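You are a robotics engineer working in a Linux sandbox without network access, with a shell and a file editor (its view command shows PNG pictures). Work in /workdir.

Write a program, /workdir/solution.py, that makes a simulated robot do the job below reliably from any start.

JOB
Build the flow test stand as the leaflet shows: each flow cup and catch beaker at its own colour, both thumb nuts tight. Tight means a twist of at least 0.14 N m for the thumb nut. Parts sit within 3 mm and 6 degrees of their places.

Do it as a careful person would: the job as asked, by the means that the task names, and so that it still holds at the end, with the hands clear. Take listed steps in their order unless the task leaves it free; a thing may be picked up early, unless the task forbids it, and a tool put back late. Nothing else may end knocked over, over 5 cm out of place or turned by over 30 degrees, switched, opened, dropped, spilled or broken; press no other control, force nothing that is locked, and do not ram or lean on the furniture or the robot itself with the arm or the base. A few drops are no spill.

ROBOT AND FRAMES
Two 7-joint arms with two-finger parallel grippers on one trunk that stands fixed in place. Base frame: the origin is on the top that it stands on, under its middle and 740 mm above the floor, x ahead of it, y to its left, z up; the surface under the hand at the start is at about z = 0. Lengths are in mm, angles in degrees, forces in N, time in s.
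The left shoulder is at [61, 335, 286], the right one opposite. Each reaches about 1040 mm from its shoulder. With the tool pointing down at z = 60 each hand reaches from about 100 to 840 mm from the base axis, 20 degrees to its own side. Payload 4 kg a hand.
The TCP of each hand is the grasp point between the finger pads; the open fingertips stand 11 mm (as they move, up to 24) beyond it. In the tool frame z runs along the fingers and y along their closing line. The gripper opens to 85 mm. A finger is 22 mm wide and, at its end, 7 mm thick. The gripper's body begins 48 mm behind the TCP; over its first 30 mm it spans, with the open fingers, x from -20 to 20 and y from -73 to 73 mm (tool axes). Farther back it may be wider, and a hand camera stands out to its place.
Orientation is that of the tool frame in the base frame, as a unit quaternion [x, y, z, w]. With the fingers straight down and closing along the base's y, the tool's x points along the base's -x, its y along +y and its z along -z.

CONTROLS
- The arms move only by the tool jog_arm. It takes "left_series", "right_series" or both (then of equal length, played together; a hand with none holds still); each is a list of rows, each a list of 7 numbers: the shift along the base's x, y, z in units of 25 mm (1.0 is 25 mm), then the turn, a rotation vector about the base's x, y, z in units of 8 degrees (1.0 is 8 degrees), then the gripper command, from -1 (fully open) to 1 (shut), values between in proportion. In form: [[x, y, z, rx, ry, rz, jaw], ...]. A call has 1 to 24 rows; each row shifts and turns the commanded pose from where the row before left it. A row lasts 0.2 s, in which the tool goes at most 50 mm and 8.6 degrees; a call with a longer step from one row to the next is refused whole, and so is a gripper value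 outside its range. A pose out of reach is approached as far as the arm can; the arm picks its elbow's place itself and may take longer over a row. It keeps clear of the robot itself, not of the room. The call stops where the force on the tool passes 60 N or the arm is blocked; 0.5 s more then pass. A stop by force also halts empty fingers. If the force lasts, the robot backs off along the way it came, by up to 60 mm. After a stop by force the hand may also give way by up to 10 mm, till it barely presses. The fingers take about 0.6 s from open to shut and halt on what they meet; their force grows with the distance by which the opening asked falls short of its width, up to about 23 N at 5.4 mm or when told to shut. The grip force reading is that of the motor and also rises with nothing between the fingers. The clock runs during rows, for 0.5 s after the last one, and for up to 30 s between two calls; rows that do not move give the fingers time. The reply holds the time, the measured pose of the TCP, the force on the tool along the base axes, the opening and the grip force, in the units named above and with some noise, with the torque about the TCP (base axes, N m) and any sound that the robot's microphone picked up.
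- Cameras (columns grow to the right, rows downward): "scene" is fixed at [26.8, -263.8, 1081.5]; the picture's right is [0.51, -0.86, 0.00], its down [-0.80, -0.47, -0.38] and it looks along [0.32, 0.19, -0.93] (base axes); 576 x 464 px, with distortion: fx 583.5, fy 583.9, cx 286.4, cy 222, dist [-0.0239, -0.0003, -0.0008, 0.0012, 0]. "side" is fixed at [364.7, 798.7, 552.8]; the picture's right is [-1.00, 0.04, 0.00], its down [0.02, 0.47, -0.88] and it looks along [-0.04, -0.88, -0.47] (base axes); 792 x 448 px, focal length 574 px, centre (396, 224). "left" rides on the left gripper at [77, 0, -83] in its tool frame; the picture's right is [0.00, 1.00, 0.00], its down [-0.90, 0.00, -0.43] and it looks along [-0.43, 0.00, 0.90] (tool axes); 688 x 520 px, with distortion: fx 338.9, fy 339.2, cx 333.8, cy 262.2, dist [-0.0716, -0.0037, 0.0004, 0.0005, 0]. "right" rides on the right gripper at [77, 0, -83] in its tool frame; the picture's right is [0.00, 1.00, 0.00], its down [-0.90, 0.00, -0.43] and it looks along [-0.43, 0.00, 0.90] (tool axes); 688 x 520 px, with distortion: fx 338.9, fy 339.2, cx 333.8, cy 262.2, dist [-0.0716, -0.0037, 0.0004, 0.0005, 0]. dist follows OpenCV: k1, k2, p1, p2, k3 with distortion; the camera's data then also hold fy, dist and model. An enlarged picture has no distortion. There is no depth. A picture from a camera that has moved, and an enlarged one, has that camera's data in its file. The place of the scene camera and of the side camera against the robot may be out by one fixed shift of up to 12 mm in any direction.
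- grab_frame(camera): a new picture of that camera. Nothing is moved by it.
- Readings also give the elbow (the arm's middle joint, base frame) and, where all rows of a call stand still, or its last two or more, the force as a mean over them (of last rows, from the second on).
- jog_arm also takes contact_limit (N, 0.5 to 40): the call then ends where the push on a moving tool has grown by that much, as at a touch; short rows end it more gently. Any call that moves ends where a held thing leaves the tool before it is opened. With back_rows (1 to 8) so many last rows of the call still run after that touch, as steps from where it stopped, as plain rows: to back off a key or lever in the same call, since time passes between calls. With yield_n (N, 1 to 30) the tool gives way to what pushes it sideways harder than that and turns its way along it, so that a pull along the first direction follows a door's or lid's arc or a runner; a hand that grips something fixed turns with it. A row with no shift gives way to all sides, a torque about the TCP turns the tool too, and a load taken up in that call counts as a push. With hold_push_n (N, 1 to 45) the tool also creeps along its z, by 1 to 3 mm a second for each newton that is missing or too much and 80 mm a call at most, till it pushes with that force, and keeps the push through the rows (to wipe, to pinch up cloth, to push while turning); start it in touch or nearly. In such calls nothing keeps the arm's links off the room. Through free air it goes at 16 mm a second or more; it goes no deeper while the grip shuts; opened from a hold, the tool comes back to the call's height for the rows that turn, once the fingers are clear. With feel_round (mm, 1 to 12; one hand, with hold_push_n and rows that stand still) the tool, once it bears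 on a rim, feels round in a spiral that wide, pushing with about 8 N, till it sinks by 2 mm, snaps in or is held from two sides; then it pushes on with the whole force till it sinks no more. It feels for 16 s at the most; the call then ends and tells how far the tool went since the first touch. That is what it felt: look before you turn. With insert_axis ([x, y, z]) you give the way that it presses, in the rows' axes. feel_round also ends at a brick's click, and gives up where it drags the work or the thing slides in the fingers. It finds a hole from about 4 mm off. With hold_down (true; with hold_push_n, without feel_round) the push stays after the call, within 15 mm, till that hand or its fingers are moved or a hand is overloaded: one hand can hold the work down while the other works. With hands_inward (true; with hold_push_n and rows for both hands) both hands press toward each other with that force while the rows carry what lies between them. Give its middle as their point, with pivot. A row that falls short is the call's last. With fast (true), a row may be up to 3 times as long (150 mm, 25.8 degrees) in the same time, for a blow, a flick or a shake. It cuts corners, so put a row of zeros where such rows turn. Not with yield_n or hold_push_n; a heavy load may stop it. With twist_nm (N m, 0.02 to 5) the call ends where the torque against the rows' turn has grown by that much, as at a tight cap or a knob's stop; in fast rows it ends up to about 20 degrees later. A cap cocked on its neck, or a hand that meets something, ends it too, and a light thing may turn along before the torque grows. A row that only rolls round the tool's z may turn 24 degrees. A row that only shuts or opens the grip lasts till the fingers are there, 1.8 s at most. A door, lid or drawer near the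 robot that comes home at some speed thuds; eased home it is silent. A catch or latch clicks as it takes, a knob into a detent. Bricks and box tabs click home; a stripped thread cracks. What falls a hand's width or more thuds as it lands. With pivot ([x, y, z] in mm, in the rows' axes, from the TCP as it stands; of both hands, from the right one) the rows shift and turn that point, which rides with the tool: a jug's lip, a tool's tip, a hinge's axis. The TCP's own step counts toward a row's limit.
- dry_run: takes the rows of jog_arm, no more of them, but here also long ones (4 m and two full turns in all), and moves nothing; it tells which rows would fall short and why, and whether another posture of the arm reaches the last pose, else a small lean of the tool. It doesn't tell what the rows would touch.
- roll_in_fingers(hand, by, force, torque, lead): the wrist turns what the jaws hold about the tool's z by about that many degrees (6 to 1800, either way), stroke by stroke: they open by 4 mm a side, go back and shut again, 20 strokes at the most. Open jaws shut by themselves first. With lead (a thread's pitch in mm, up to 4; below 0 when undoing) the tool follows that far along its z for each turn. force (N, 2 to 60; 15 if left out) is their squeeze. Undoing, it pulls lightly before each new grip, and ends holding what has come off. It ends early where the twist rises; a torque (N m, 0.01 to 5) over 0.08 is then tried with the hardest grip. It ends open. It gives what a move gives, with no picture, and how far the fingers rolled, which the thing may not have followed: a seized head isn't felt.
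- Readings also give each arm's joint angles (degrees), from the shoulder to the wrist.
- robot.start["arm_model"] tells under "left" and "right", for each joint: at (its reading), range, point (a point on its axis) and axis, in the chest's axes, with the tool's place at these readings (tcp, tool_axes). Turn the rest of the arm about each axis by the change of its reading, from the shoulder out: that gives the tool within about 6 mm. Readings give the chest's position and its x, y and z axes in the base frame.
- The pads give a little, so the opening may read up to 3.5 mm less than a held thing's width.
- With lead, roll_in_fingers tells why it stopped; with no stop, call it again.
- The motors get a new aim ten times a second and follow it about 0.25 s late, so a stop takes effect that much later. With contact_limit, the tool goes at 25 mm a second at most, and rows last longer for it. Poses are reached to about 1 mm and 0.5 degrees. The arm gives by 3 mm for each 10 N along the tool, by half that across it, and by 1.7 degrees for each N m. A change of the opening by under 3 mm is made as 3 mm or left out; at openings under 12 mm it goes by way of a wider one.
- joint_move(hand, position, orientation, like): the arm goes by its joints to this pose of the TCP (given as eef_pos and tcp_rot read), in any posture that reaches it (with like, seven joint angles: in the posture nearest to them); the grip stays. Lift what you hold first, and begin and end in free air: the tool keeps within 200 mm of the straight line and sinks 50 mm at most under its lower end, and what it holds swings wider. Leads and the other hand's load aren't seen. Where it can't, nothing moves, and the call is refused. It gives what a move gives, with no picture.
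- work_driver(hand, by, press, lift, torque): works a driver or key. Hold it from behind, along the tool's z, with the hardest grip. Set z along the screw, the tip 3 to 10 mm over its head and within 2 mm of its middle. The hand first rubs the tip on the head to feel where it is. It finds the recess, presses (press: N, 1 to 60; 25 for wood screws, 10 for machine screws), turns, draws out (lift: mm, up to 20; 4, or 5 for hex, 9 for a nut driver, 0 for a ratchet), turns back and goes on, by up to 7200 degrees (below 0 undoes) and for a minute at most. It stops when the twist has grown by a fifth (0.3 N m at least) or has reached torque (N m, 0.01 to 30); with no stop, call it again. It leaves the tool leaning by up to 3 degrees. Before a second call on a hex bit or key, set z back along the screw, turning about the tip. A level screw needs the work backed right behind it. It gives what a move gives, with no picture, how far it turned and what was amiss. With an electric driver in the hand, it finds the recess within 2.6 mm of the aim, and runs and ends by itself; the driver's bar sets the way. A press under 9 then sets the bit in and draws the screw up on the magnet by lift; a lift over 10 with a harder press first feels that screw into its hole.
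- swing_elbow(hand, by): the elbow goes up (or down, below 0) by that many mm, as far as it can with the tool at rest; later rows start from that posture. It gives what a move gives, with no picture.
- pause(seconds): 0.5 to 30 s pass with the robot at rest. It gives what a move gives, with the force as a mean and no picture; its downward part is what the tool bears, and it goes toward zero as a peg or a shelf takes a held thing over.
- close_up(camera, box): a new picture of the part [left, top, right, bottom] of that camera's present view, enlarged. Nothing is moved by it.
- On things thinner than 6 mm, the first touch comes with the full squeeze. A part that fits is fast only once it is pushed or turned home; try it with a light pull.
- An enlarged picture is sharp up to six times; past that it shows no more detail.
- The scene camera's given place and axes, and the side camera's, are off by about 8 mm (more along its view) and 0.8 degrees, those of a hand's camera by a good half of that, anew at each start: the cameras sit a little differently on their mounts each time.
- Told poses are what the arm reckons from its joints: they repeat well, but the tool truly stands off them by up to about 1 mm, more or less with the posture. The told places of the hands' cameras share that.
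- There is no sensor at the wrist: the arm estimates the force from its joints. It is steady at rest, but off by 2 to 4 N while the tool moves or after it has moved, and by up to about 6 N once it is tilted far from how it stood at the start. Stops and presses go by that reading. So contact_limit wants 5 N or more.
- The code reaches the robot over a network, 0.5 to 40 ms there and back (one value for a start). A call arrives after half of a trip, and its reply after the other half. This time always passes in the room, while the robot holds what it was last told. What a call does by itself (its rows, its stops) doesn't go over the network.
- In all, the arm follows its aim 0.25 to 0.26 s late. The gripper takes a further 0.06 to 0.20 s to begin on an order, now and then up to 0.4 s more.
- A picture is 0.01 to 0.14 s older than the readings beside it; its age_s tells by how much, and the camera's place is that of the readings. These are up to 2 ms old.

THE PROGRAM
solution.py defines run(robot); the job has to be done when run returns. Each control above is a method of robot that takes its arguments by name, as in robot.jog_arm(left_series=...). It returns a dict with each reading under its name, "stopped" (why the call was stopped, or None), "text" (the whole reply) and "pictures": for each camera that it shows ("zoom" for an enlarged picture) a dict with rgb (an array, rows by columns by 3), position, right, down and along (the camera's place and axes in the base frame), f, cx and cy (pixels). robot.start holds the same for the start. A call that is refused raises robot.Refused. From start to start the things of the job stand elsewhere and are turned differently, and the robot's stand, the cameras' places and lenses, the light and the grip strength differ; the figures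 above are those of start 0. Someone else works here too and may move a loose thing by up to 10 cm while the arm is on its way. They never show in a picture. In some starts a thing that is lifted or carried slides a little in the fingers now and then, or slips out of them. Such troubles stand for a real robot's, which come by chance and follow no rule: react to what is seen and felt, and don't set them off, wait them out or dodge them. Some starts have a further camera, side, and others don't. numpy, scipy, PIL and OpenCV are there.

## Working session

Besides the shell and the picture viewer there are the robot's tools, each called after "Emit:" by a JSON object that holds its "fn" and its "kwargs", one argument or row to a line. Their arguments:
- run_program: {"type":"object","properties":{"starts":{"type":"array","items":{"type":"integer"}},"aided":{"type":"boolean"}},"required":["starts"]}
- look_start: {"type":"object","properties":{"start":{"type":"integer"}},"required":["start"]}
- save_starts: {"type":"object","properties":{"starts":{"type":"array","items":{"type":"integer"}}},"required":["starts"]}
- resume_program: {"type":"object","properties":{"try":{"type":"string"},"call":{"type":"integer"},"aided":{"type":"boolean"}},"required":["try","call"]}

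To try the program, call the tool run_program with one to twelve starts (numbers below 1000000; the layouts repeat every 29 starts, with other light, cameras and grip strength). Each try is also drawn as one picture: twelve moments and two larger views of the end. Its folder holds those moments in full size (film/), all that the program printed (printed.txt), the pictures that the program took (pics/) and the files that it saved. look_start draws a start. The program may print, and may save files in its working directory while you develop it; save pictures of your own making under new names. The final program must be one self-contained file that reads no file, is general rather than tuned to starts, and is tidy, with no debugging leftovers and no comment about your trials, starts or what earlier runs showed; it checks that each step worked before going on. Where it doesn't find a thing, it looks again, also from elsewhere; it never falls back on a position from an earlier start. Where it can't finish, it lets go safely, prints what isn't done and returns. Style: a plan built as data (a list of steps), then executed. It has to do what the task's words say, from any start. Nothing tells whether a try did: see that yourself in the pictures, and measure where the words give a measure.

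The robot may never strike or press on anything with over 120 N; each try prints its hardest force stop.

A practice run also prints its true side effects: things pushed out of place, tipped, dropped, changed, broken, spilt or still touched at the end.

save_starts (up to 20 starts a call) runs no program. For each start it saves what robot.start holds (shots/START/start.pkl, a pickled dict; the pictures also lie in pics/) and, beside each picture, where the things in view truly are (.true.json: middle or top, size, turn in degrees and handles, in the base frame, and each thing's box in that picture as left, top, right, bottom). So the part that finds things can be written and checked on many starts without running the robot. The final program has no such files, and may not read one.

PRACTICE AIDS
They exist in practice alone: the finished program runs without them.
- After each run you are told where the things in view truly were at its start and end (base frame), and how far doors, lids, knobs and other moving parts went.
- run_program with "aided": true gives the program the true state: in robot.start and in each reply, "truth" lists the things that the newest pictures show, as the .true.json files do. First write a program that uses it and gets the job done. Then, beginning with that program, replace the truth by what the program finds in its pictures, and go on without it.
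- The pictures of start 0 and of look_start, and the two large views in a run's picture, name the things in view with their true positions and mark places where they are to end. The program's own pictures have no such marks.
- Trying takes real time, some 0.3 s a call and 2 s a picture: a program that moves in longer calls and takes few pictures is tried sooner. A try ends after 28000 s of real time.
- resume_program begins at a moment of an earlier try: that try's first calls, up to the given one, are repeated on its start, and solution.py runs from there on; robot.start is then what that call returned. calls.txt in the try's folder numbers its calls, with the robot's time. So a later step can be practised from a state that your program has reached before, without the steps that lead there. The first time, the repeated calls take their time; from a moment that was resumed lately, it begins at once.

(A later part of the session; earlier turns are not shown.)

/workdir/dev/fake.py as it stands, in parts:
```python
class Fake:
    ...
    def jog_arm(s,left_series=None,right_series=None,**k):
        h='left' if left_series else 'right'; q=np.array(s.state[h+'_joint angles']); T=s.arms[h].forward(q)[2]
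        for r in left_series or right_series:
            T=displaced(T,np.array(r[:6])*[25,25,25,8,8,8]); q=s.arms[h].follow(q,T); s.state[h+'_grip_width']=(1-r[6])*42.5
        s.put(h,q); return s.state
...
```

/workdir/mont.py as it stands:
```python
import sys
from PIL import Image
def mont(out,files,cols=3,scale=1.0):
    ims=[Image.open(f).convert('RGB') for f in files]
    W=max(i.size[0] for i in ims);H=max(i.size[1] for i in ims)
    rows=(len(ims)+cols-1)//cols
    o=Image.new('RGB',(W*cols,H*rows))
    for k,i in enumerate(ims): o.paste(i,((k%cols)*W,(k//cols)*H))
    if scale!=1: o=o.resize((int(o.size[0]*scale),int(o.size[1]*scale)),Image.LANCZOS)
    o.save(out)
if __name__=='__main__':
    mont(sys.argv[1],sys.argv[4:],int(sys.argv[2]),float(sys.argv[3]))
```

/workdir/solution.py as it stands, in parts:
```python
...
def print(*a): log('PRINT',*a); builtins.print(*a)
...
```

```bash
cd /workdir && cat src/i_build.py dev/hook.py
```

```text
# ---------------------------------------------------------------------------------------------
# Finding out where things are
# ---------------------------------------------------------------------------------------------

class Surveyor(Planner):
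    """Keeps track of the stand and the parts by looking at them."""

    def survey(self):
        """Finds the stand, how the hands' cameras sit, and the parts."""
        pictures = self.robot.start["pictures"]
        for _ in range(3):
            matches = [match_stand(View(pictures[camera])) for camera in ("left", "right", "scene")]
            score, stand = max(matches, key=lambda match: match[0] + 0.25 * (match is not matches[2] and match[0] > 0.55))
            if score > 0.35:
                break
            pictures = {camera: self.robot.grab_frame(camera=camera)["pictures"][camera] for camera in ("left", "right", "scene")}
        else:
            raise Setback("the base of the stand is not to be seen")
        self.fixed = furniture(stand)
        self.haze = Thing(Shape(Box((-400, 400), (-600, 600), (0, 130))), stand)
        turned = {hand: self.calibration_views(hand) for hand in self.hands}
        views = self.look_over(self.table_spots(), 270, 100, 12)
        stands = [calibrate(hand, self.stand, turned[hand], [view for view in views if view.hand is hand])[0]
                  for hand in self.hands]
        self.fixed = furniture(displaced(stands[0], motion_between(*stands) / 2))
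        self.find_on_table(views + sum(turned.values(), []))
        self.haze = None

    def calibration_views(self, hand):
        """Calibrates a hand's camera on the base, and returns the views that it took for that."""
        for place in ((-15, 0, 175), (-15, 40, 190), (-15, -40, 190), (-50, 0, 210)):
            tool = self.stand @ shift(place) @ turn(Z, [180]) @ DOWN
            (posture,), (discomfort,) = self.postures(hand, tool, self.obstacles(hand))
            if np.isfinite(discomfort):
                views = [self.look_from(hand, np.append(posture[:6], roll)) for roll in (-120, 0, 120)]
                stand, support = calibrate(hand, self.stand, views)
                if support > 0.45:
                    self.fixed = furniture(stand)
                    return views
        raise Setback(f"the {hand.side} camera does not show the base clearly")

    def table_spots(self, middle=(0, 0), reach=1000):
        spots = grid(spread(-320, 320, 40), spread(-560, 560, 40), [20.0])
        spots = apply(self.stand, spots[(abs(spots[:, :2] - middle[:2]) < reach).all(1)])
        return spots[clearance([POLE, *(hand.arm.column for hand in self.hands)], spots) > 5]

    def look_over(self, spots, height, pitch, count, earlier=()):
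        return [self.look_from(*vantage) for vantage in self.vantage_points(spots, height, pitch, count, earlier)]

    def missing(self):
        return [part for part in self.parts if part.pose is None]

    def find_in(self, views, middle=(0, 0), reach=1000):
        """Looks for the missing parts in a square of the table. The big ones go first, as they hide others."""
        area = np.clip([np.subtract(middle[:2], reach), np.add(middle[:2], reach)], (-380, -596), (380, 596))
        for kinds in ([BRIDGE], [PLATE], None):
            missing = [part for part in self.missing() if (part.kind in kinds if kinds else part.kind not in (BRIDGE, PLATE))]
            known = [thing for thing in self.scenery([self.haze]) if thing not in self.fixed.values()]
            if missing:
                find_parts(missing, views, self.stand, self.fixed, known, area)

    def find_on_table(self, views):
        self.find_in(views)
        for height in (230, 190):
            if self.missing():
                views += self.look_over(self.table_spots(), height, 80, 5, views)
                self.find_in(views)

    def search(self, part):
        """Looks for a part around where it was last seen, then all over the table."""
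        if part.last_seen is not None:
            middle, views = apply(inverse(self.stand), part.last_seen[None])[0], []
            for reach, height in ((130, 200), (220, 240)):
                if part.pose is None:
                    views += self.look_over(self.table_spots(middle, reach), height, 70, 4, views)
                    self.find_in(views, middle, reach + 40)
        if part.pose is None:
            self.find_on_table(self.look_over(self.table_spots(), 270, 100, 12))
        if part.pose is None:
            raise Setback(f"the {part.kind.name} is not to be found")

    def confirm(self, part, view):
        """Corrects the pose of a part that lies loose from a close view of it."""
        things = self.scenery([part])
        result = best_look_alike(part.kind, sight(part.kind, part.pose, [view], things), [view], things)
        result = fit(Thing(part.shape, result.pose), [view], things, (8, 8, 0.3, 5, 5, 8), (2, 1.3, 0.8))
        if result.support < 0.45:
            part.forget()
            raise Setback(f"the {part.kind.name} is not where it was")
        part.pose = twin(part.kind, settled(part.kind, result.pose, things), part.pose)

    def measure_hold(self, hand, view):
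        """Finds how the load sits in the fingers."""
        part, tool = hand.load, view.told @ inverse(hand.told_camera)

        def fitted(hold):
            return fit(Thing(part.shape, tool @ hold), [view], (), (4, 0.5, 4, 0.5, 6, 0.5), (3, 2, 1.3, 0.8, 0.6, 0.5), tool[:3, :3])

        result = fitted(hand.hold)
        if result.support < 0.6:
            slides = [shift((x, 0, z)) @ turn(Y, angle) for x, z, angle in product((-7, 0, 7), (-4, 4, 12), (-15, 0, 15))]
            result = max([result, *(fitted(slide @ hand.hold) for slide in slides)], key=lambda result: result.support)
        if result.support < 0.35:
            raise Setback(f"the {part.kind.name} cannot be made out in the fingers")
        hand.hold = inverse(tool) @ result.pose
        part.pose = hand.pose @ hand.hold

    def drift(self, view, hosts, but=()):
        """How the base, and then each part that carries the seat, stands off its place in this view."""
        blockers = self.scenery(but) + [hand.load for hand in self.hands if hand.load]
        drift = frame()
        for host in (self.fixed["base"], *hosts):
            others = [Thing(thing.shape, drift @ thing.pose) for thing in blockers if thing is not host]
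            big = host.shape.bounds.high.max() > 100
            doubt = (2, 2, 1 if big else 0.05, 0.005, 0.005, 0.3 if big else 0.005)
            result = fit(Thing(host.shape, drift @ host.pose), [view], others, doubt, (3, 2, 1.3, 0.8, 0.6))
            if result.support > 0.4 and result.edges > 25:
                drift = result.pose @ inverse(host.pose)
        return drift


# ---------------------------------------------------------------------------------------------
# The work
# ---------------------------------------------------------------------------------------------

ATTEMPTS = 6
TOUCH = 9.0
HOVER = 8.0
TWIST = 0.3


class Builder(Surveyor):
    """Carries out the steps of the plan."""

    def __init__(self, robot, plan):
        super().__init__(robot)
        self.parts = [Part(step.kind, step.colour) for step in plan if step.action is Builder.put]
        self.built = {}

    def seat(self, step):
        """Where the step's part is let go."""
        return self.stand @ shift(step.place + step.kind.short * Z)

    def hosts(self, step):
        """The built parts that carry the step's part."""
        return [min((part for part in self.built.values() if part.kind is kind),
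                    key=lambda part: norm(part.position - self.seat(step)[:3, 3])) for kind in step.hosts]

    def perform(self, step):
        """Carries out a step, trying again after setbacks. Tells whether it is done."""
        for _ in range(ATTEMPTS):
            try:
                step.action(self, step)
                return True
            except Setback as setback:
                print(f"{step.text}: {setback}")
                self.make_safe()
        return False

    def put(self, step):
        """Fetches a part, by way of a free spot if it lies awkwardly, and lowers it into its seat."""
        for _ in range(4):
            part, carry, direct = self.choose(step)
            if self.reach_for(part, carry):
                if direct:
                    return self.insert(carry.hand, step, carry.place)
                self.lay_down(carry.hand, carry.place)
        raise Setback("the part could not be brought within reach")

    def choose(self, step):
        """The loose part to use, the way to carry it, and whether that leads straight to the seat."""
        loose = [part for part in self.parts
                 if (part.kind, part.colour) == (step.kind, step.colour) and part not in self.built.values()]
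        for part in loose:
            if part.pose is None and (part.last_seen is not None or len(loose) == 1):
                self.search(part)
        loose = [part for part in loose if part.pose is not None]
        carries = [(self.plan_carry(part, self.seat(step)[None]), part) for part in loose]
        if any(carry for carry, _ in carries):
            carry, part = min((pair for pair in carries if pair[0]), key=lambda pair: pair[0].cost)
            return part, carry, True
        for part in loose:
            carry = self.plan_relay(part, self.seat(step))
            if carry:
                return part, carry, False
        for part in loose:
            part.forget()
        raise Setback("no grip on the part has room")

    def reach_for(self, part, carry):
        """Picks the part up. Tells False if a close look calls for a new plan first."""
        hand, grip, pick, planned = carry.hand, carry.grip, carry.pick, part.pose
        self.confirm(part, self.look_from(hand, pick.posture, pick.opening))
        tool = part.pose @ inverse(planned) @ pick.tool
        change, entry = motion_between(pick.tool, tool), -grip.standoff * tool[:3, 2]
        cramped = np.isinf(self.tightness(tool[None], pick.opening, along([entry]), self.scenery([part]))[0])
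        if cramped or norm(change[:3]) > 10 or norm(change[3:]) > 12:
            return False
        self.home_in(hand, shift(entry * (1 - 20 / grip.standoff)) @ tool)
        if not self.jog(hand, tool, step=5, contact_limit=7) and norm((tool - hand.pose)[:3, 3]) > 2.5:
            part.forget()
            raise Setback("the fingers met something on their way in")
        self.grip(hand, 0)
        if not grip.width - min(5, grip.width / 2) < hand.width < grip.width + 2.5:
            self.grip(hand, pick.opening)
            part.forget()
            raise Setback(f"the fingers did not close on the {part.kind.name}")
        hand.load, hand.hold = part, inverse(tool) @ part.pose
        start = hand.pose
        for offset in pick.way:
            if not self.jog(hand, shift(offset) @ start, step=5, contact_limit=20):
                raise Setback(f"the {part.kind.name} is caught on something")
        return True

    def tool_for(self, hand, seat):
        """The tool's pose that has the load in a seat."""
        return twin(hand.load.kind, seat, hand.load.pose) @ inverse(hand.hold)

    def lower(self, hand, seat):
        """Lowers the load until it bears. Returns how far above the seat that is."""
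        self.jog(hand, shift((seat[2, 3] - hand.load.position[2] - 2) * Z) @ hand.pose, step=3, contact_limit=TOUCH)
        return hand.load.position[2] - seat[2, 3]

    def let_go(self, hand, rise):
        """Opens the fingers a little, takes them straight up and returns the view from there."""
        part, hand.load = hand.load, None
        self.grip(hand, hand.width + 2 + SLACK)
        self.jog(hand, shift(rise * Z) @ hand.pose, step=10)
        hand.opening = min(hand.opening + 30, FULL_OPENING)
        self.rows(hand, [np.zeros(6)] * 3)
        return part, self.look(hand)

    def lay_down(self, hand, place):
        """Sets the load down on a free spot."""
        seat = place.tool @ hand.hold
        self.measure_hold(hand, self.look_from(hand, place.posture, 0))
        self.jog(hand, shift(10 * Z) @ self.tool_for(hand, seat))
        self.lower(hand, seat)
        self.confirm(*self.let_go(hand, HEADROOM + 20))

    def insert(self, hand, step, place):
        """Lines the load up with its seat as the camera sees both, lowers it home and checks it there."""
        part, seat, hosts = hand.load, self.seat(step), self.hosts(step)
        self.measure_hold(hand, self.look_from(hand, place.posture, 0))
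        for attempt in range(4):
            for _ in range(3):
                hover = shift((part.kind.entry + HOVER) * Z) @ self.tool_for(hand, seat)
                self.home_in(hand, hover)
                view = self.look(hand)
                self.measure_hold(hand, view)
                seat = self.drift(view, hosts) @ self.seat(step)
                hover = shift((part.kind.entry + HOVER) * Z) @ self.tool_for(hand, seat)
                if norm(motion_between(hand.pose, hover)) < 4:
                    break
            self.home_in(hand, hover)
            if self.lower(hand, seat) > 2.5:
                self.rows(hand, [np.zeros(6)] * 2, hold_push_n=TOUCH, feel_round=2 + attempt, insert_axis=[0, 0, -1])
                self.lower(hand, seat)
            if part.position[2] - seat[2, 3] <= 2.5:
                break
            self.jog(hand, shift((hover - hand.pose)[2, 3] * Z) @ hand.pose, step=5)
        else:
            raise Setback("the part does not go in")
        self.check(step, *self.let_go(hand, part.kind.entry + HEADROOM))

    def check(self, step, part, view):
        """Counts a part as built in if the view shows it in its seat."""
        home = twin(part.kind, self.stand @ shift(step.place + (NUT.short * Z if part.kind is NUT else 0)), part.pose)
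        drift, things = self.drift(view, self.hosts(step), [part]), self.scenery([part])
        result = fit(Thing(part.shape, drift @ home), [view], things, (3, 3, 3, 4, 4, 4), (3, 2, 1.3, 0.8, 0.6))
        error = motion_between(drift @ home, twin(part.kind, result.pose, home))
        if result.support < 0.45 or norm(error[:3]) > 3 or norm(error[3:]) > 6:
            part.pose = result.pose
            self.confirm(part, view)
            raise Setback("the part does not sit in its place")
        part.pose, self.built[step.place] = home, part

    def tighten(self, step):
        """Runs a nut down its stud until the twist is there, and tries it once more."""
        nut = self.built[step.place]
        grip = shift((1 + fingertip(NUT.bands[0].width)) * Z) @ DOWN
        stations = self.places(NUT, nut.pose[None], grip, NUT.bands[0].width + 10, self.scenery([nut]))
        options = [(self.best_station(hand, *stations, self.obstacles(hand, [nut])), hand) for hand in self.hands]
        station, hand = min((pair for pair in options if pair[0]), key=lambda pair: pair[0].cost + pair[1].is_at(PARKED))
        view = self.look_from(hand, station.posture, station.opening)
        result = fit(nut, [view], self.scenery(), (2, 2, 3, 0.02, 0.02, 0.02), (3, 2, 1.3, 0.8, 0.6))
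        tool = shift(result.pose[:3, 3] - nut.position) @ station.tool
        self.home_in(hand, shift(15 * Z) @ tool)
        self.jog(hand, tool, step=5, contact_limit=7)
        tight = 0
        for _ in range(8):
            reply = self.call("roll_in_fingers", hand=hand.side, by=1800, force=15, torque=TWIST, lead=1.0)
            tight = tight + 1 if "torque asked" in (reply["stopped"] or "") else 0
            if tight == 2:
                break
        self.jog(hand, shift(HEADROOM * Z) @ hand.pose, step=10)
        view = self.look(hand)
        nut.pose = self.stand @ shift(step.place)
        result = fit(Thing(nut.shape, self.drift(view, self.hosts(step), [nut]) @ nut.pose), [view], self.scenery([nut]),
                     (2, 2, 3, 0.02, 0.02, 0.02), (3, 2, 1.3, 0.8, 0.6))
        if tight < 2:
            raise Setback("the nut does not come tight")

    def make_safe(self):
        """Sets down what the hands hold and takes them up into free air."""
        for hand in self.hands:
            try:
                if hand.pose[2, 3] < 190:
                    self.jog(hand, shift(40 * Z) @ hand.pose, step=5, contact_limit=15)
                if hand.load:
                    self.set_aside(hand)
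            except Setback as setback:
                print(f"while clearing the {hand.side} hand: {setback}")

    def set_aside(self, hand):
        part = hand.load
        for spot, rest in product(islice(self.free_spots(part, part.position), 6), range(part.kind.safe_rests or 1)):
            stops = shift(spot) @ turn(Z, np.arange(0, 360, 45)) @ set_down(part.kind, rest)
            stations = self.places(part.kind, stops, inverse(hand.hold), hand.width + 2, self.scenery())
            place = self.best_station(hand, *stations, self.obstacles(hand))
            if place:
                return self.lay_down(hand, place)
        raise Setback("there is no place to set the part down")


Step = namedtuple("Step", "text action kind colour place hosts", defaults=[()])
SIDES = {"left": LEFT, "right": RIGHT}
PLAN = [
    Step("ruled plate into its slots", Builder.put, PLATE, "grey", (SLOT_X, 0, 58)),
    *(Step(f"{colour} beaker into its ring", Builder.put, BEAKER, colour, (0, y, 44)) for colour, y in STATIONS.items()),
    *(Step(f"{side} leg into its socket", Builder.put, LEG, "grey", (0, y, 80)) for side, y in SIDES.items()),
    Step("bridge onto the studs", Builder.put, BRIDGE, "grey", (0, 0, 119)),
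    *(Step(f"{side} thumb nut {text}", action, NUT, "brass", (0, y, 130.5), (BRIDGE, LEG))
      for side, y in SIDES.items() for text, action in (("onto its stud", Builder.put), ("tight", Builder.tighten))),
    *(Step(f"{colour} cup into the bridge", Builder.put, CUP, colour, (0, y, 121), (BRIDGE,)) for colour, y in STATIONS.items()),
    *(Step(f"plunger into the {colour} cup", Builder.put, PLUNGER, "grey", (0, y, 146), (BRIDGE, CUP))
      for colour, y in STATIONS.items()),
    Step("sand timer into the right front ring", Builder.put, TIMER, "red", (FRONT_RING_X, RIGHT, 60.5)),
    Step("level into the left front ring", Builder.put, LEVEL, "lime", (FRONT_RING_X, LEFT, 31)),
]


def run(robot):
    builder, left = Builder(robot, PLAN), list(PLAN)
    try:
        builder.survey()
        while left and builder.perform(left[0]):
            left.pop(0)
        for hand in builder.hands:
            builder.travel(hand, PARKED)
    except Setback as setback:
        print(setback)
    print("Not done: " + "; ".join(step.text for step in left) if left else "The stand is built.")
# ---- development hooks
import pickle,builtins,time,sys,traceback,os
np.set_printoptions(precision=2,suppress=True,linewidth=200)
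LOG=open('log.txt','w'); DEV={'n':0,'t':0,'B':None,'k':0,'fits':[],'step':''}
def log(*a): builtins.print(f"[{DEV['n']} {DEV['t']:.0f}s]",*a,file=LOG,flush=True)
def print(*a): log('PRINT',*a); builtins.print(*a)
def _rel(p): return apply(inverse(DEV['B'].stand),np.array([p]))[0].round(1)
class _Robot:
    def __init__(s,r): s.r=r; s.start=r.start; s.Refused=r.Refused
    def __getattr__(s,name):
        def f(**k):
            try: r=getattr(s.r,name)(**k)
            except s.Refused as e: log('REFUSED',name,e); raise
            DEV['n']+=1; DEV['t']=r.get('time_s',DEV['t'])
            side=k.get('hand') or ('left' if 'left_series' in k else 'right')
            if name=='roll_in_fingers' or 'feel_round' in k: log(name,r['stopped'],r.get('fingers rolled'),r[side+'_eef_pos'],r[side+'_grip_width'],r[side+'_joint angles'][6],r[side+'_force'])
            elif r.get('stopped'): log(name,'STOP',r['stopped'][:110],r[side+'_force'])
            if 'sound' in r.get('text','').lower() or 'heard' in r.get('text','').lower(): log('SOUND',[l for l in r['text'].split('\n') if 'sound' in l.lower() or 'heard' in l.lower()])
            return r
        return f
def _pack(v): return dict(told=v.told,focal=v.focal,centre=v.centre,distortion=v.distortion,size=v.size,side=v.hand.side,width=v.devwidth,tool=v.fingers.pose,n=v.devn)
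_look=Arms.look
def _l(self,hand):
    v=_look(self,hand); v.devn=DEV['n']; v.devwidth=hand.width; v.devp=_pack(v); pickle.dump(v.devp,open('views.pkl','ab')); return v
Arms.look=_l
def _crop(v,t,half,label,blockers=()):
    size=300; c=t.pose[:3,3]; u=v.project(c[None])[0]; r=min(half*v.focal[0]/max((c-v.eye)@v.pose[:3,2],30),330); k=size/2/r
    if r>=330: u=v.size/2
    M=np.array([[k,0,size/2-k*u[0]],[0,k,size/2-k*u[1]]]); im=cv2.warpAffine(v.rgb,M,(size,size),flags=cv2.INTER_LINEAR); im=(255*(im/255.)**.7).astype(np.uint8)
    p,_=visible_edges(t,v,blockers)
    for x,y in np.rint(v.project(apply(t.pose,p))*k+M[:,2]).astype(int):
        if 0<=x<size and 0<=y<size: im[y:y+1,x:x+2]=(255,0,0)
    cv2.putText(im,label,(2,12),0,.42,(255,255,0)); DEV['k']+=1; cv2.imwrite(f"c{DEV['n']:04d}_{DEV['k']:03d}.jpg",im[...,::-1],[1,85])
_fit=fit; NAMES={k.shape:k.name for k in(BEAKER,CUP,PLUNGER,LEG,BRIDGE,PLATE,NUT,LEVEL,TIMER)}; NAMES[BASE]='base'
def fit(thing,views,blockers=(),*a,**k):
    r=_fit(thing,views,blockers,*a,**k); f=sys._getframe(1); who=f.f_code.co_name
    if who in('confirm','fitted','drift','check','tighten','final_check','inspect') and len(views)==1:
        if who=='fitted' and sys._getframe(2).f_code.co_name!='measure_hold': return r
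        m=motion_between(thing.pose,r.pose); v=views[0]
        if who=='fitted': R=v.fingers.pose[:3,:3]; m=np.r_[m[:3]@R,m[3:]@R]
        log('   ',who,NAMES[thing.shape],f'sup {r.support:.2f} n {r.edges}',m)
        pickle.dump(dict(n=v.devn,who=who,name=NAMES[thing.shape],start=thing.pose,pose=r.pose,args=a,support=r.support,blockers=[(NAMES[b.shape],b.pose) for b in blockers if b.shape in NAMES and b is not thing],mount=v.hand.mount),open('fits.pkl','ab'))
        if who!='drift' or thing.shape is not BASE or r.support<.5: _crop(v,Thing(thing.shape,r.pose),thing.shape.bounds.high.max()*1.5+8,f"{v.devn} {who} {r.support:.2f}",[b for b in blockers if b is not thing])
    return r
def _wrap(cls,name,after=None,before=None):
    g=getattr(cls,name)
    def f(self,*a,**k):
        DEV['B']=self; t0=time.process_time()
        if before: before(self,*a,**k)
        r=g(self,*a,**k)
        if after: after(self,r,time.process_time()-t0,*a,**k)
        return r
    setattr(cls,name,f)
def _parts(B): return ' | '.join(f"{p.colour[:2]} {p.kind.name.split()[-1][:4]} "+('NONE' if p.pose is None else f"{_rel(p.position).round().astype(int).tolist()} t{angle_between(p.pose[:3,2],Z):.0f} s{getattr(p,'score',0):.2f}") for p in B.parts if p in DEV['miss'])
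def _state(B): pickle.dump(dict(stand=B.stand,mounts=[h.mount for h in B.hands],poses=[p.pose for p in B.parts],built={k:B.parts.index(p) for k,p in B.built.items()},n=DEV['n']),open('states.pkl','ab'))
_wrap(Builder,'find_in',lambda B,r,t,views,*a:(log(f'found {len(views)}v {t:.0f}s',_parts(B)),pickle.dump(dict(views=[v.devn for v in views],args=a,before=DEV['before'],after=[p.pose for p in B.parts],stand=B.stand,mounts=[h.mount for h in B.hands]),open('finds.pkl','ab'))),lambda B,*a:DEV.update(miss=B.missing(),before=[p.pose for p in B.parts]))
_wrap(Builder,'perform',None,lambda B,s:(log('==== STEP',s.text),_state(B)))
_wrap(Builder,'choose',lambda B,r,t,s:log(f'plan {t:.1f}s',r[1].hand.side,'direct' if r[2] else 'RELAY',f'cost {r[1].cost:.1f} at',_rel(r[0].position),f'tilt {angle_between(r[0].pose[:3,2],Z):.0f} slant {angle_between(r[1].pick.tool[:3,2],-Z):.0f}/{angle_between(r[1].place.tool[:3,2],-Z):.0f} w {r[1].grip.width} open {r[1].pick.opening} way',len(r[1].pick.way),'to',_rel(r[1].place.tool[:3,3])))
_wrap(Builder,'reach_for',lambda B,r,t,p,c:log('reached',r,c.hand.width))
_wrap(Builder,'lower',lambda B,r,t,h,s:log(f'lowered {r:.1f}','off',(h.load.position-s[:3,3])[:2]))
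_wrap(Builder,'home_in',lambda B,r,t,h,g:log('    homed',DEV['n']-DEV['h0'],motion_between(g,h.pose)),lambda B,h,g:DEV.update(h0=DEV['n']))
_run=run
def run(robot):
    try: _run(_Robot(robot))
    except Exception: log(traceback.format_exc()); raise
    log('CPU',time.process_time())
```

```bash
cd /workdir && ls runs/014_start1 | head -80; cat runs/014_start1/log.txt | cut -c1-220; cat dev/lib.py
```

```text
c0083_001.jpg
c0094_002.jpg
c0098_003.jpg
c0109_004.jpg
c0113_005.jpg
c0117_006.jpg
c0128_007.jpg
c0132_008.jpg
c0136_009.jpg
calls.txt
film
film.png
finds.pkl
fits.pkl
log.txt
pics
printed.txt
solution.py
states.pkl
views.pkl
[79 174s] found 18v 21s gr plat [25, -391, 44] t0 s1.01 | pu beak [63, -236, 30] t0 s1.01 | gr beak [-115, -254, 36] t43 s0.73 | or beak [140, -235, 30] t0 s0.95 | bl beak [-13, -235, 30] t0 s1.01 | gr leg [109, -440, 66
[79 174s] ==== STEP ruled plate into its slots
[79 174s] plan 0.4s right direct cost 1.2 at [  24.9 -390.6   43.5] tilt 0 slant 0/0 w 3 open 25.0 way 1 to [44.8  0.  97.9]
[83 215s]     confirm ruled plate sup 0.95 n 265 [-0.01 -0.    0.02  0.03  0.02 -0.  ]
[86 219s]     homed 3 [-0.17  0.36 -0.69 -0.1  -0.23  0.43]
[89 225s] reached True 3.0
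[94 232s]     fitted ruled plate sup 0.95 n 118 [-0.47  1.06  0.25  0.25 -0.38  0.27]
[97 236s]     homed 3 [ 0.04 -0.09 -0.04 -0.02 -0.33  0.05]
[98 236s]     fitted ruled plate sup 0.82 n 118 [-0.12  0.1  -0.73 -0.04  1.24  0.05]
[98 236s]     drift base sup 0.88 n 662 [ 0.44 -0.2   0.7   0.   -0.   -0.03]
[101 239s]     homed 3 [ 0.13 -0.08  0.2  -0.13  0.19  0.02]
[102 241s] jog_arm STOP stopped in row 7 (right hand): the force on the tool changed by as much as was asked; the commanded pose now l [-1.2, 0.5, -1.6]
[102 241s] lowered 11.7 off [-0.16  0.23]
[103 248s] jog_arm stopped in row 2 (right hand): it sank and bears again, or is held from two sides; the commanded pose is now the measured one None [343.7, -38.7, 101.7] 3.0 -136.2 [1.4, -0.2, -0.8]
[104 249s] jog_arm STOP stopped in row 2 (right hand): the force on the tool changed by as much as was asked; the commanded pose now l [1.8, -0.2, -0.6]
[104 249s] lowered 3.6 off [-0.88 -0.67]
[108 254s]     homed 3 [-0.57 -0.28 -0.4   0.43 -0.05 -0.14]
[109 254s]     fitted ruled plate sup 0.79 n 113 [-0.32  0.33 -1.78 -0.25  4.12  0.11]
[109 254s]     drift base sup 0.87 n 654 [ 0.43  0.15  0.6   0.   -0.   -0.05]
[112 257s]     homed 3 [-0.44  0.37 -0.22  0.05 -0.13  0.01]
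[113 257s]     fitted ruled plate sup 0.79 n 119 [-0.88  0.17  0.53 -0.87 -3.79  0.23]
[113 257s]     drift base sup 0.84 n 672 [ 0.27  0.12  0.6   0.   -0.   -0.08]
[116 261s]     homed 3 [-0.27 -0.47 -0.24  0.1  -0.05  0.26]
[117 261s]     fitted ruled plate sup 0.82 n 144 [ 0.43  0.29  0.59 -0.85 -1.08  0.21]
[117 261s]     drift base sup 0.88 n 657 [ 0.58  0.09  0.67  0.   -0.   -0.01]
[120 264s]     homed 3 [ 0.52 -0.44 -0.17  0.04 -0.17  0.16]
[121 266s] jog_arm STOP stopped in row 5 (right hand): the force on the tool changed by as much as was asked; the commanded pose now l [2.8, 0.3, -0.7]
[121 266s] lowered 17.2 off [ 1.03 -0.5 ]
[122 283s] jog_arm None None [345.9, -44.7, 109.9] 3.0 -130.5 [3.0, 1.3, 7.7]
[123 284s] jog_arm STOP stopped in row 3 (right hand): the force on the tool changed by as much as was asked; the commanded pose now l [3.7, 0.3, -0.4]
[123 284s] lowered 12.8 off [ 1.59 -3.61]
[127 289s]     homed 3 [ 0.02 -0.14  0.23  0.12 -0.09  0.32]
[128 289s]     fitted ruled plate sup 0.53 n 114 [-0.35 -0.08  0.68 -0.05 -0.36 -0.54]
[128 289s]     drift base sup 0.88 n 658 [ 0.37  0.    0.61  0.   -0.   -0.05]
[131 292s]     homed 3 [ 0.68 -0.11  0.22  0.22 -0.2   0.16]
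[132 292s]     fitted ruled plate sup 0.71 n 132 [ 0.32 -0.49  0.44  1.18 -4.83 -0.23]
[132 292s]     drift base sup 0.87 n 701 [ 0.45  0.04  0.38  0.   -0.   -0.07]
[135 296s]     homed 3 [-0.7  -0.41 -0.11  0.1   0.16 -0.04]
[136 296s]     fitted ruled plate sup 0.81 n 131 [ 0.44 -0.49 -0.27  0.58  0.9   0.18]
[136 296s]     drift base sup 0.88 n 694 [ 0.51  0.17  0.57  0.   -0.   -0.05]
[139 299s]     homed 3 [-0.42 -0.   -0.31  0.09  0.15 -0.24]
[140 302s] jog_arm STOP stopped in row 9 (right hand): the force on the tool changed by as much as was asked; the commanded pose now l [0.4, 0.4, 0.8]
[140 302s] lowered 7.0 off [0.39 0.25]
[141 306s] jog_arm stopped in row 2 (right hand): it sank and bears again, or is held from two sides; the commanded pose is now the measured one None [343.2, -43.7, 108.6] 3.0 -134.7 [-0.1, 1.3, 0.2]
[142 306s] lowered -1.2 off [-1.31 -1.23]
[146 311s] Traceback (most recent call last):
  File "solution.py", line 1857, in run
    try: _run(_Robot(robot))
         ~~~~^^^^^^^^^^^^^^^
  File "solution.py", line 1787, in run
    while left and builder.perform(left[0]):
                   ~~~~~~~~~~~~~~~^^^^^^^^^
  File "solution.py", line 1843, in f
    r=g(self,*a,**k)
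  File "solution.py", line 1593, in perform
    step.action(self, step)
    ~~~~~~~~~~~^^^^^^^^^^^^
  File "solution.py", line 1606, in put
    return self.insert(carry.hand, step, carry.place)
           ~~~~~~~~~~~^^^^^^^^^^^^^^^^^^^^^^^^^^^^^^^
  File "solution.py", line 1704, in insert
    self.check(step, *self.let_go(hand, part.kind.entry + HEADROOM))
    ~~~~~~~~~~^^^^^^^^^^^^^^^^^^^^^^^^^^^^^^^^^^^^^^^^^^^^^^^^^^^^^^
  File "solution.py", line 1708, in check
    home = twin(part.kind, self.stand @ shift(step.place + (NUT.short * Z if part.kind is NUT else 0)), part.pose)
                                              ~~~~~~~~~~~^~~~~~~~~~~~~~~~~~~~~~~~~~~~~~~~~~~~~~~~~~~~
TypeError: can only concatenate tuple (not "int") to tuple

import pickle,time,sys,glob,json,os
from PIL import Image
for _f in sorted(glob.glob('/workdir/src/*.py')): exec(compile(open(_f).read(),_f,'exec'))
np.set_printoptions(precision=2,suppress=True,linewidth=190)
def truth(s):
    th={}
    for f in glob.glob(f'/workdir/shots/{s%29}/pics/*.true.json'):
        for t in json.load(open(f))['things']: th[(t['name'],tuple(t['centre']))]=t
    return list(th.values())
def true_stand(s):
    b=[t for t in truth(s) if t['name']=='cup bridge'][0]['centre']; return shift([b[0]-145,b[1],0.])
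class H:
    def __init__(s,side): s.side=side; s.mount=frame()
def unpack(d,hands):
    v=View.__new__(View)
    for k in('rgb','told','focal','centre','distortion','size'): setattr(v,k,d[k])
    v.mask=None; v.hand=hands[d['side']]; v.fingers=Thing(gripper(round(d['width'])),d['tool']); return v
def load_survey(s):
    d=pickle.load(open(sorted(glob.glob(f'/workdir/runs/*_start{s}/survey.pkl'))[-1],'rb')); hands={h:H(h) for h in('left','right')}
    return hands,[unpack(v,hands) for v in d['cal']],[unpack(v,hands) for v in d['survey']],d['stand']
def sheet(ims,cols,out='m0.png',scale=1):
    h=max(i.shape[0] for i in ims); w=max(i.shape[1] for i in ims); o=np.zeros((h*((len(ims)+cols-1)//cols),w*cols,3),np.uint8)
    for k,i in enumerate(ims): o[k//cols*h:k//cols*h+i.shape[0],k%cols*w:k%cols*w+i.shape[1]]=i
    if scale!=1: o=cv2.resize(o,None,fx=scale,fy=scale,interpolation=cv2.INTER_AREA)
    Image.fromarray(o).save('/workdir/'+out)
def overlay(v,things,blockers=(),im=None,col=(255,0,0),scale=1,dense=False):
    im=(v.rgb if im is None else im).copy()
    if im.shape[1]==v.rgb.shape[1] and scale!=1: im=cv2.resize(im,None,fx=scale,fy=scale,interpolation=cv2.INTER_CUBIC)
    for t in things:
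        p,_=visible_edges(t,v,blockers)
        for u in (v.project(apply(t.pose,p))+.5)*scale-.5:
            x,y=np.rint(u).astype(int); im[max(y,0):y+1+(scale>2),max(x,0):x+1+(scale>2)]=col
    return im
def crop(v,things,centre,half,size=360,blockers=(),gamma=.75,col=(255,0,0)):
    u=v.project(np.array([centre]))[0]; r=half*v.focal[0]/((np.array(centre)-v.eye)@v.pose[:3,2]); k=size/2/r
    M=np.array([[k,0,size/2-k*u[0]],[0,k,size/2-k*u[1]]]); im=cv2.warpAffine(v.rgb,M,(size,size),flags=cv2.INTER_CUBIC)
    im=(255*(im/255.)**gamma).astype(np.uint8)
    for t in things:
        p,_=visible_edges(t,v,blockers)
        for x,y in np.rint(v.project(apply(t.pose,p))*k+M[:,2]).astype(int):
            if 0<=x<size and 0<=y<size: im[y:y+2,x:x+2]=col
    return im
def calibrated(s):
    hands,cal,sur,stand=load_survey(s)
    st=[calibrate(hands[h],stand,[v for v in cal if v.hand.side==h]) for h in hands]
    for v in cal+sur: v.__dict__.pop('hidden',None)
    st=[calibrate(hands[h],x[0],[v for v in cal if v.hand.side==h],[v for v in sur if v.hand.side==h]) for h,x in zip(hands,st)]
    for v in cal+sur: v.__dict__.pop('hidden',None)
    return hands,cal,sur,displaced(st[0][0],motion_between(st[0][0],st[1][0])/2),st
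def ready(s):
    hands,cal,sur,_=load_survey(s); m,stand=pickle.load(open(f'/workdir/dev/cal{s}.pkl','rb'))
    for h in hands: hands[h].mount=m[h]
    return cal,sur,stand
KIND={'stand leg':'leg','cup bridge':'bridge','catch beaker':'beaker','flow cup':'cup','cup plunger':'plunger','ruled plate':'plate'}
```

View /workdir/start0/pics/000_scene.png

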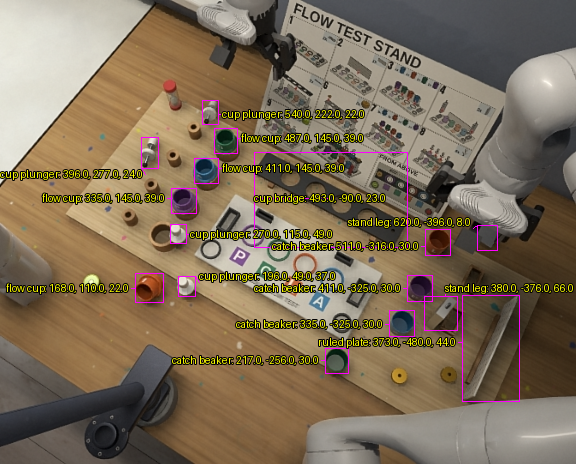

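```bash
cd /workdir && ls runs/014_start1/pics | head -70 | tr '\n' ' '; sed -n 80,110p runs/014_start1/calls.txt | cut -c1-200; python3 mont.py m0.png 5 1 runs/014_start1/c0*.jpg
```

```text
000_left.json 000_left.png 000_right.json 000_right.png 000_scene.json 000_scene.png 000_side.json 000_side.png 007_right.json 007_right.png 011_right.json 011_right.png 015_right.json 015_right.png 023_left.json 023_left.png 027_left.json 027_left.png 031_left.json 031_left.png 037_left.json 037_left.png 042_left.json 042_left.png 045_left.json 045_left.png 052_left.json 052_left.png 056_left.json 056_left.png 060_left.json 060_left.png 068_left.json 068_left.png 074_left.json 074_left.png 082_right.json 082_right.png 085_right.json 085_right.png 093_right.json 093_right.png 100_right.json 100_right.png 105_right.json 105_right.png 118_right.json 118_right.png 122_right.json 122_right.png 134_right.json 134_right.png 138_right.json 138_right.png 142_right.json 142_right.png 155_right.json 155_right.png 159_right.json 159_right.png 163_right.json 163_right.png 174_right.json 174_right.png 80 205.1 s joint_move
81 213.1 s joint_move
82 215.2 s jog_arm
83 215.3 s grab_frame
84 216.5 s jog_arm
85 217.6 s jog_arm
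86 218.7 s jog_arm
87 220.6 s jog_arm
88 221.8 s jog_arm
89 225.3 s jog_arm
90 227.0 s joint_move
91 229.1 s joint_move
92 231.1 s joint_move
93 232.0 s jog_arm
94 232.0 s grab_frame
95 233.4 s jog_arm
96 234.5 s jog_arm
97 235.6 s jog_arm
98 235.6 s grab_frame
99 236.8 s jog_arm
100 237.9 s jog_arm
101 239.0 s jog_arm
102 241.0 s jog_arm
103 247.9 s jog_arm
104 249.1 s jog_arm
105 250.4 s jog_arm
106 251.5 s jog_arm
107 252.6 s jog_arm
108 253.9 s jog_arm
109 253.9 s grab_frame
110 255.1 s jog_arm
```

View /workdir/m0.png

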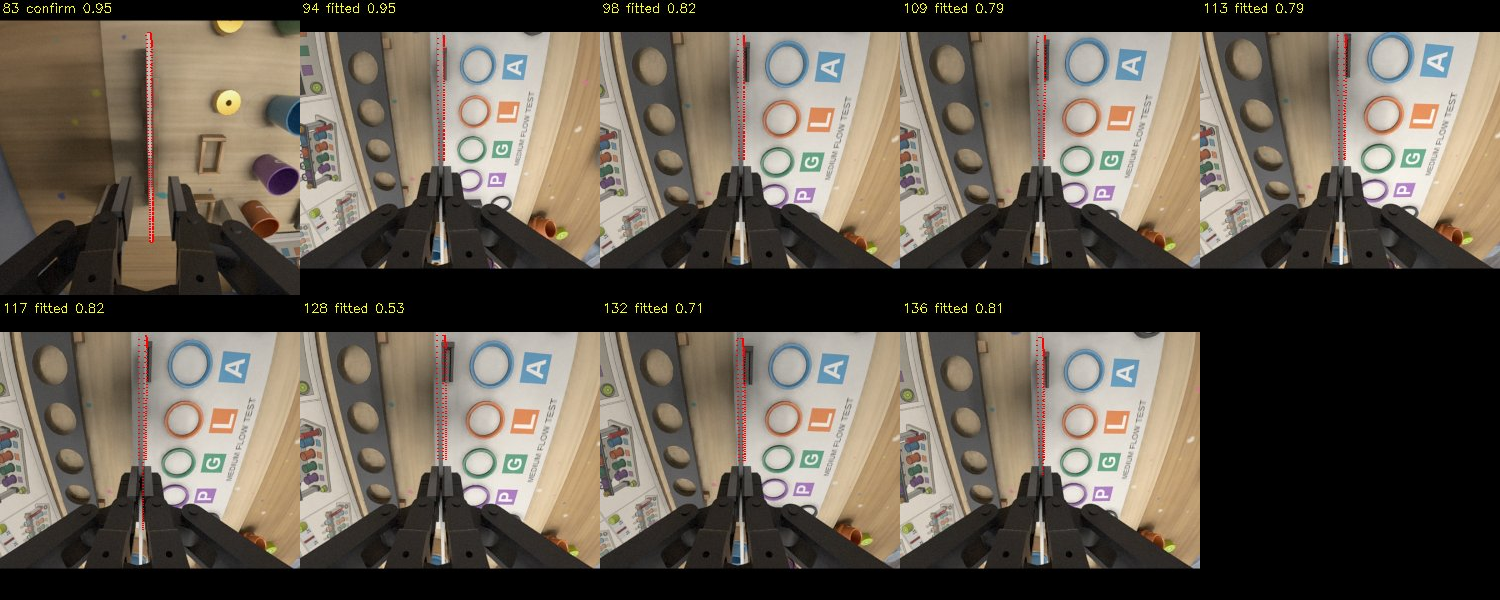

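```bash
cd /workdir && cat > dev/e7.py <<'EOF'
import numpy as np, pickle
from scipy.spatial.transform import Rotation as R
np.set_printoptions(precision=2,suppress=True,linewidth=200)
def run(robot):
    f=open('log.txt','w')
    r=robot.start; p0=np.array(r['right_eef_pos']); R0=R.from_quat(r['right_tcp_rot']); cum=np.zeros(6)
    def go(m,n=1,rest=2,tag='',**k):
        nonlocal cum
        m=np.array(m,float); cum+=m
        rows=[(m/n/[25,25,25,8,8,8]).tolist()+[1]]*n+[[0]*6+[1]]*rest
        r=robot.jog_arm(right_series=rows,**k)
        d=np.r_[np.array(r['right_eef_pos'])-p0,(R.from_quat(r['right_tcp_rot'])*R0.inv()).as_rotvec(degrees=True)]
        print(tag,f"{r['time_s']:.1f}",m,'err',d-cum,np.array(r['right_force']),np.array(r['right_joint angles']),file=f)
        return r
    for _ in range(3): r=go([0]*6,tag='rest')
    print(r['text'],file=f)
    go([0,0,-10,0,0,0],3,tag='down')
    for _ in range(3): go([0]*6,tag='rest')
    for _ in range(5): go([.3,0,0,0,0,0],tag='x+')
    for _ in range(5): go([-.3,0,0,0,0,0],tag='x-')
    for _ in range(4): go([0,0,0,0,0,.2],tag='yaw+')
    for _ in range(4): go([0,0,0,0,0,-.2],tag='yaw-')
    go([0,0,30,0,0,0],3,tag='up')
    for _ in range(4): go([0,0,-5,0,0,0],2,tag='down')
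    for _ in range(4): go([0,0,-5,0,0,0],2,rest=0,tag='downc',contact_limit=9)
    go([0,0,40,0,0,0],3,tag='up')
    for _ in range(4): go([.3,0,-5,0,0,.2],2,tag='downx')
    for _ in range(4): go([-.3,0,-5,0,0,-.2],2,tag='downx')
EOF
cp dev/e7.py solution.py
```

```text
(no output)
```

Emit:
{"fn": "resume_program", "kwargs": {
  "try": "014_start1",
  "call": 93
}}

```text
start 1: the program ran to its end; ended at 283 s after 43 calls; force stops 0; side effects: flow plate is still touched; picture: runs/015_start1/film.png
truly, at the start (base frame, mm): stand leg middle [407.0, -479.0, 66.0], turned 146.0 degrees; stand leg middle [435.0, -317.0, 66.0], turned -86.0 degrees; cup bridge middle [443.0, -40.0, 23.0], turned -90.0 degrees; catch beaker middle [361.0, -275.0, 30.0], turned -90.0 degrees; flow cup middle [237.0, 312.0, 30.0], turned 11.0 degrees; cup plunger middle [122.0, 267.0, 37.0], turned 15.0 degrees; catch beaker middle [189.0, -285.0, 30.0], turned -57.0 degrees; flow cup middle [393.0, 299.0, 37.0], turned 28.0 degrees; cup plunger middle [284.0, 391.0, 24.0], turned 95.0 degrees; catch beaker middle [437.0, -275.0, 30.0], turned -90.0 degrees; flow cup middle [133.0, 177.0, 22.0], turned -12.0 degrees; cup plunger middle [439.0, 389.0, 24.0], turned 108.0 degrees; catch beaker middle [285.0, -275.0, 30.0], turned -90.0 degrees; flow cup middle [361.0, 195.0, 39.0], turned -90.0 degrees; cup plunger middle [357.0, 408.0, 37.0], turned -60.0 degrees; ruled plate middle [323.0, -430.0, 44.0], turned 0.0 degrees
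truly, at the end (base frame, mm): stand leg middle [407.0, -479.0, 66.0], turned 146.0 degrees; stand leg middle [435.0, -317.0, 66.0], turned -86.0 degrees; cup bridge middle [443.0, -40.0, 23.0], turned -90.0 degrees; catch beaker middle [361.0, -275.0, 30.0], turned -90.0 degrees; flow cup middle [237.0, 312.0, 30.0], turned 11.0 degrees; cup plunger middle [122.0, 267.0, 37.0], turned 15.0 degrees; catch beaker middle [189.0, -285.0, 30.0], turned -57.0 degrees; flow cup middle [393.0, 299.0, 37.0], turned 28.0 degrees; cup plunger middle [284.0, 391.0, 24.0], turned 95.0 degrees; catch beaker middle [437.0, -275.0, 30.0], turned -90.0 degrees; flow cup middle [133.0, 177.0, 22.0], turned -12.0 degrees; cup plunger middle [439.0, 389.0, 24.0], turned 108.0 degrees; catch beaker middle [285.0, -275.0, 30.0], turned -90.0 degrees; flow cup middle [361.0, 195.0, 39.0], turned -90.0 degrees; cup plunger middle [357.0, 408.0, 37.0], turned -60.0 degrees; ruled plate middle [343.0, -39.0, 94.0], turned 90.0 degrees
```

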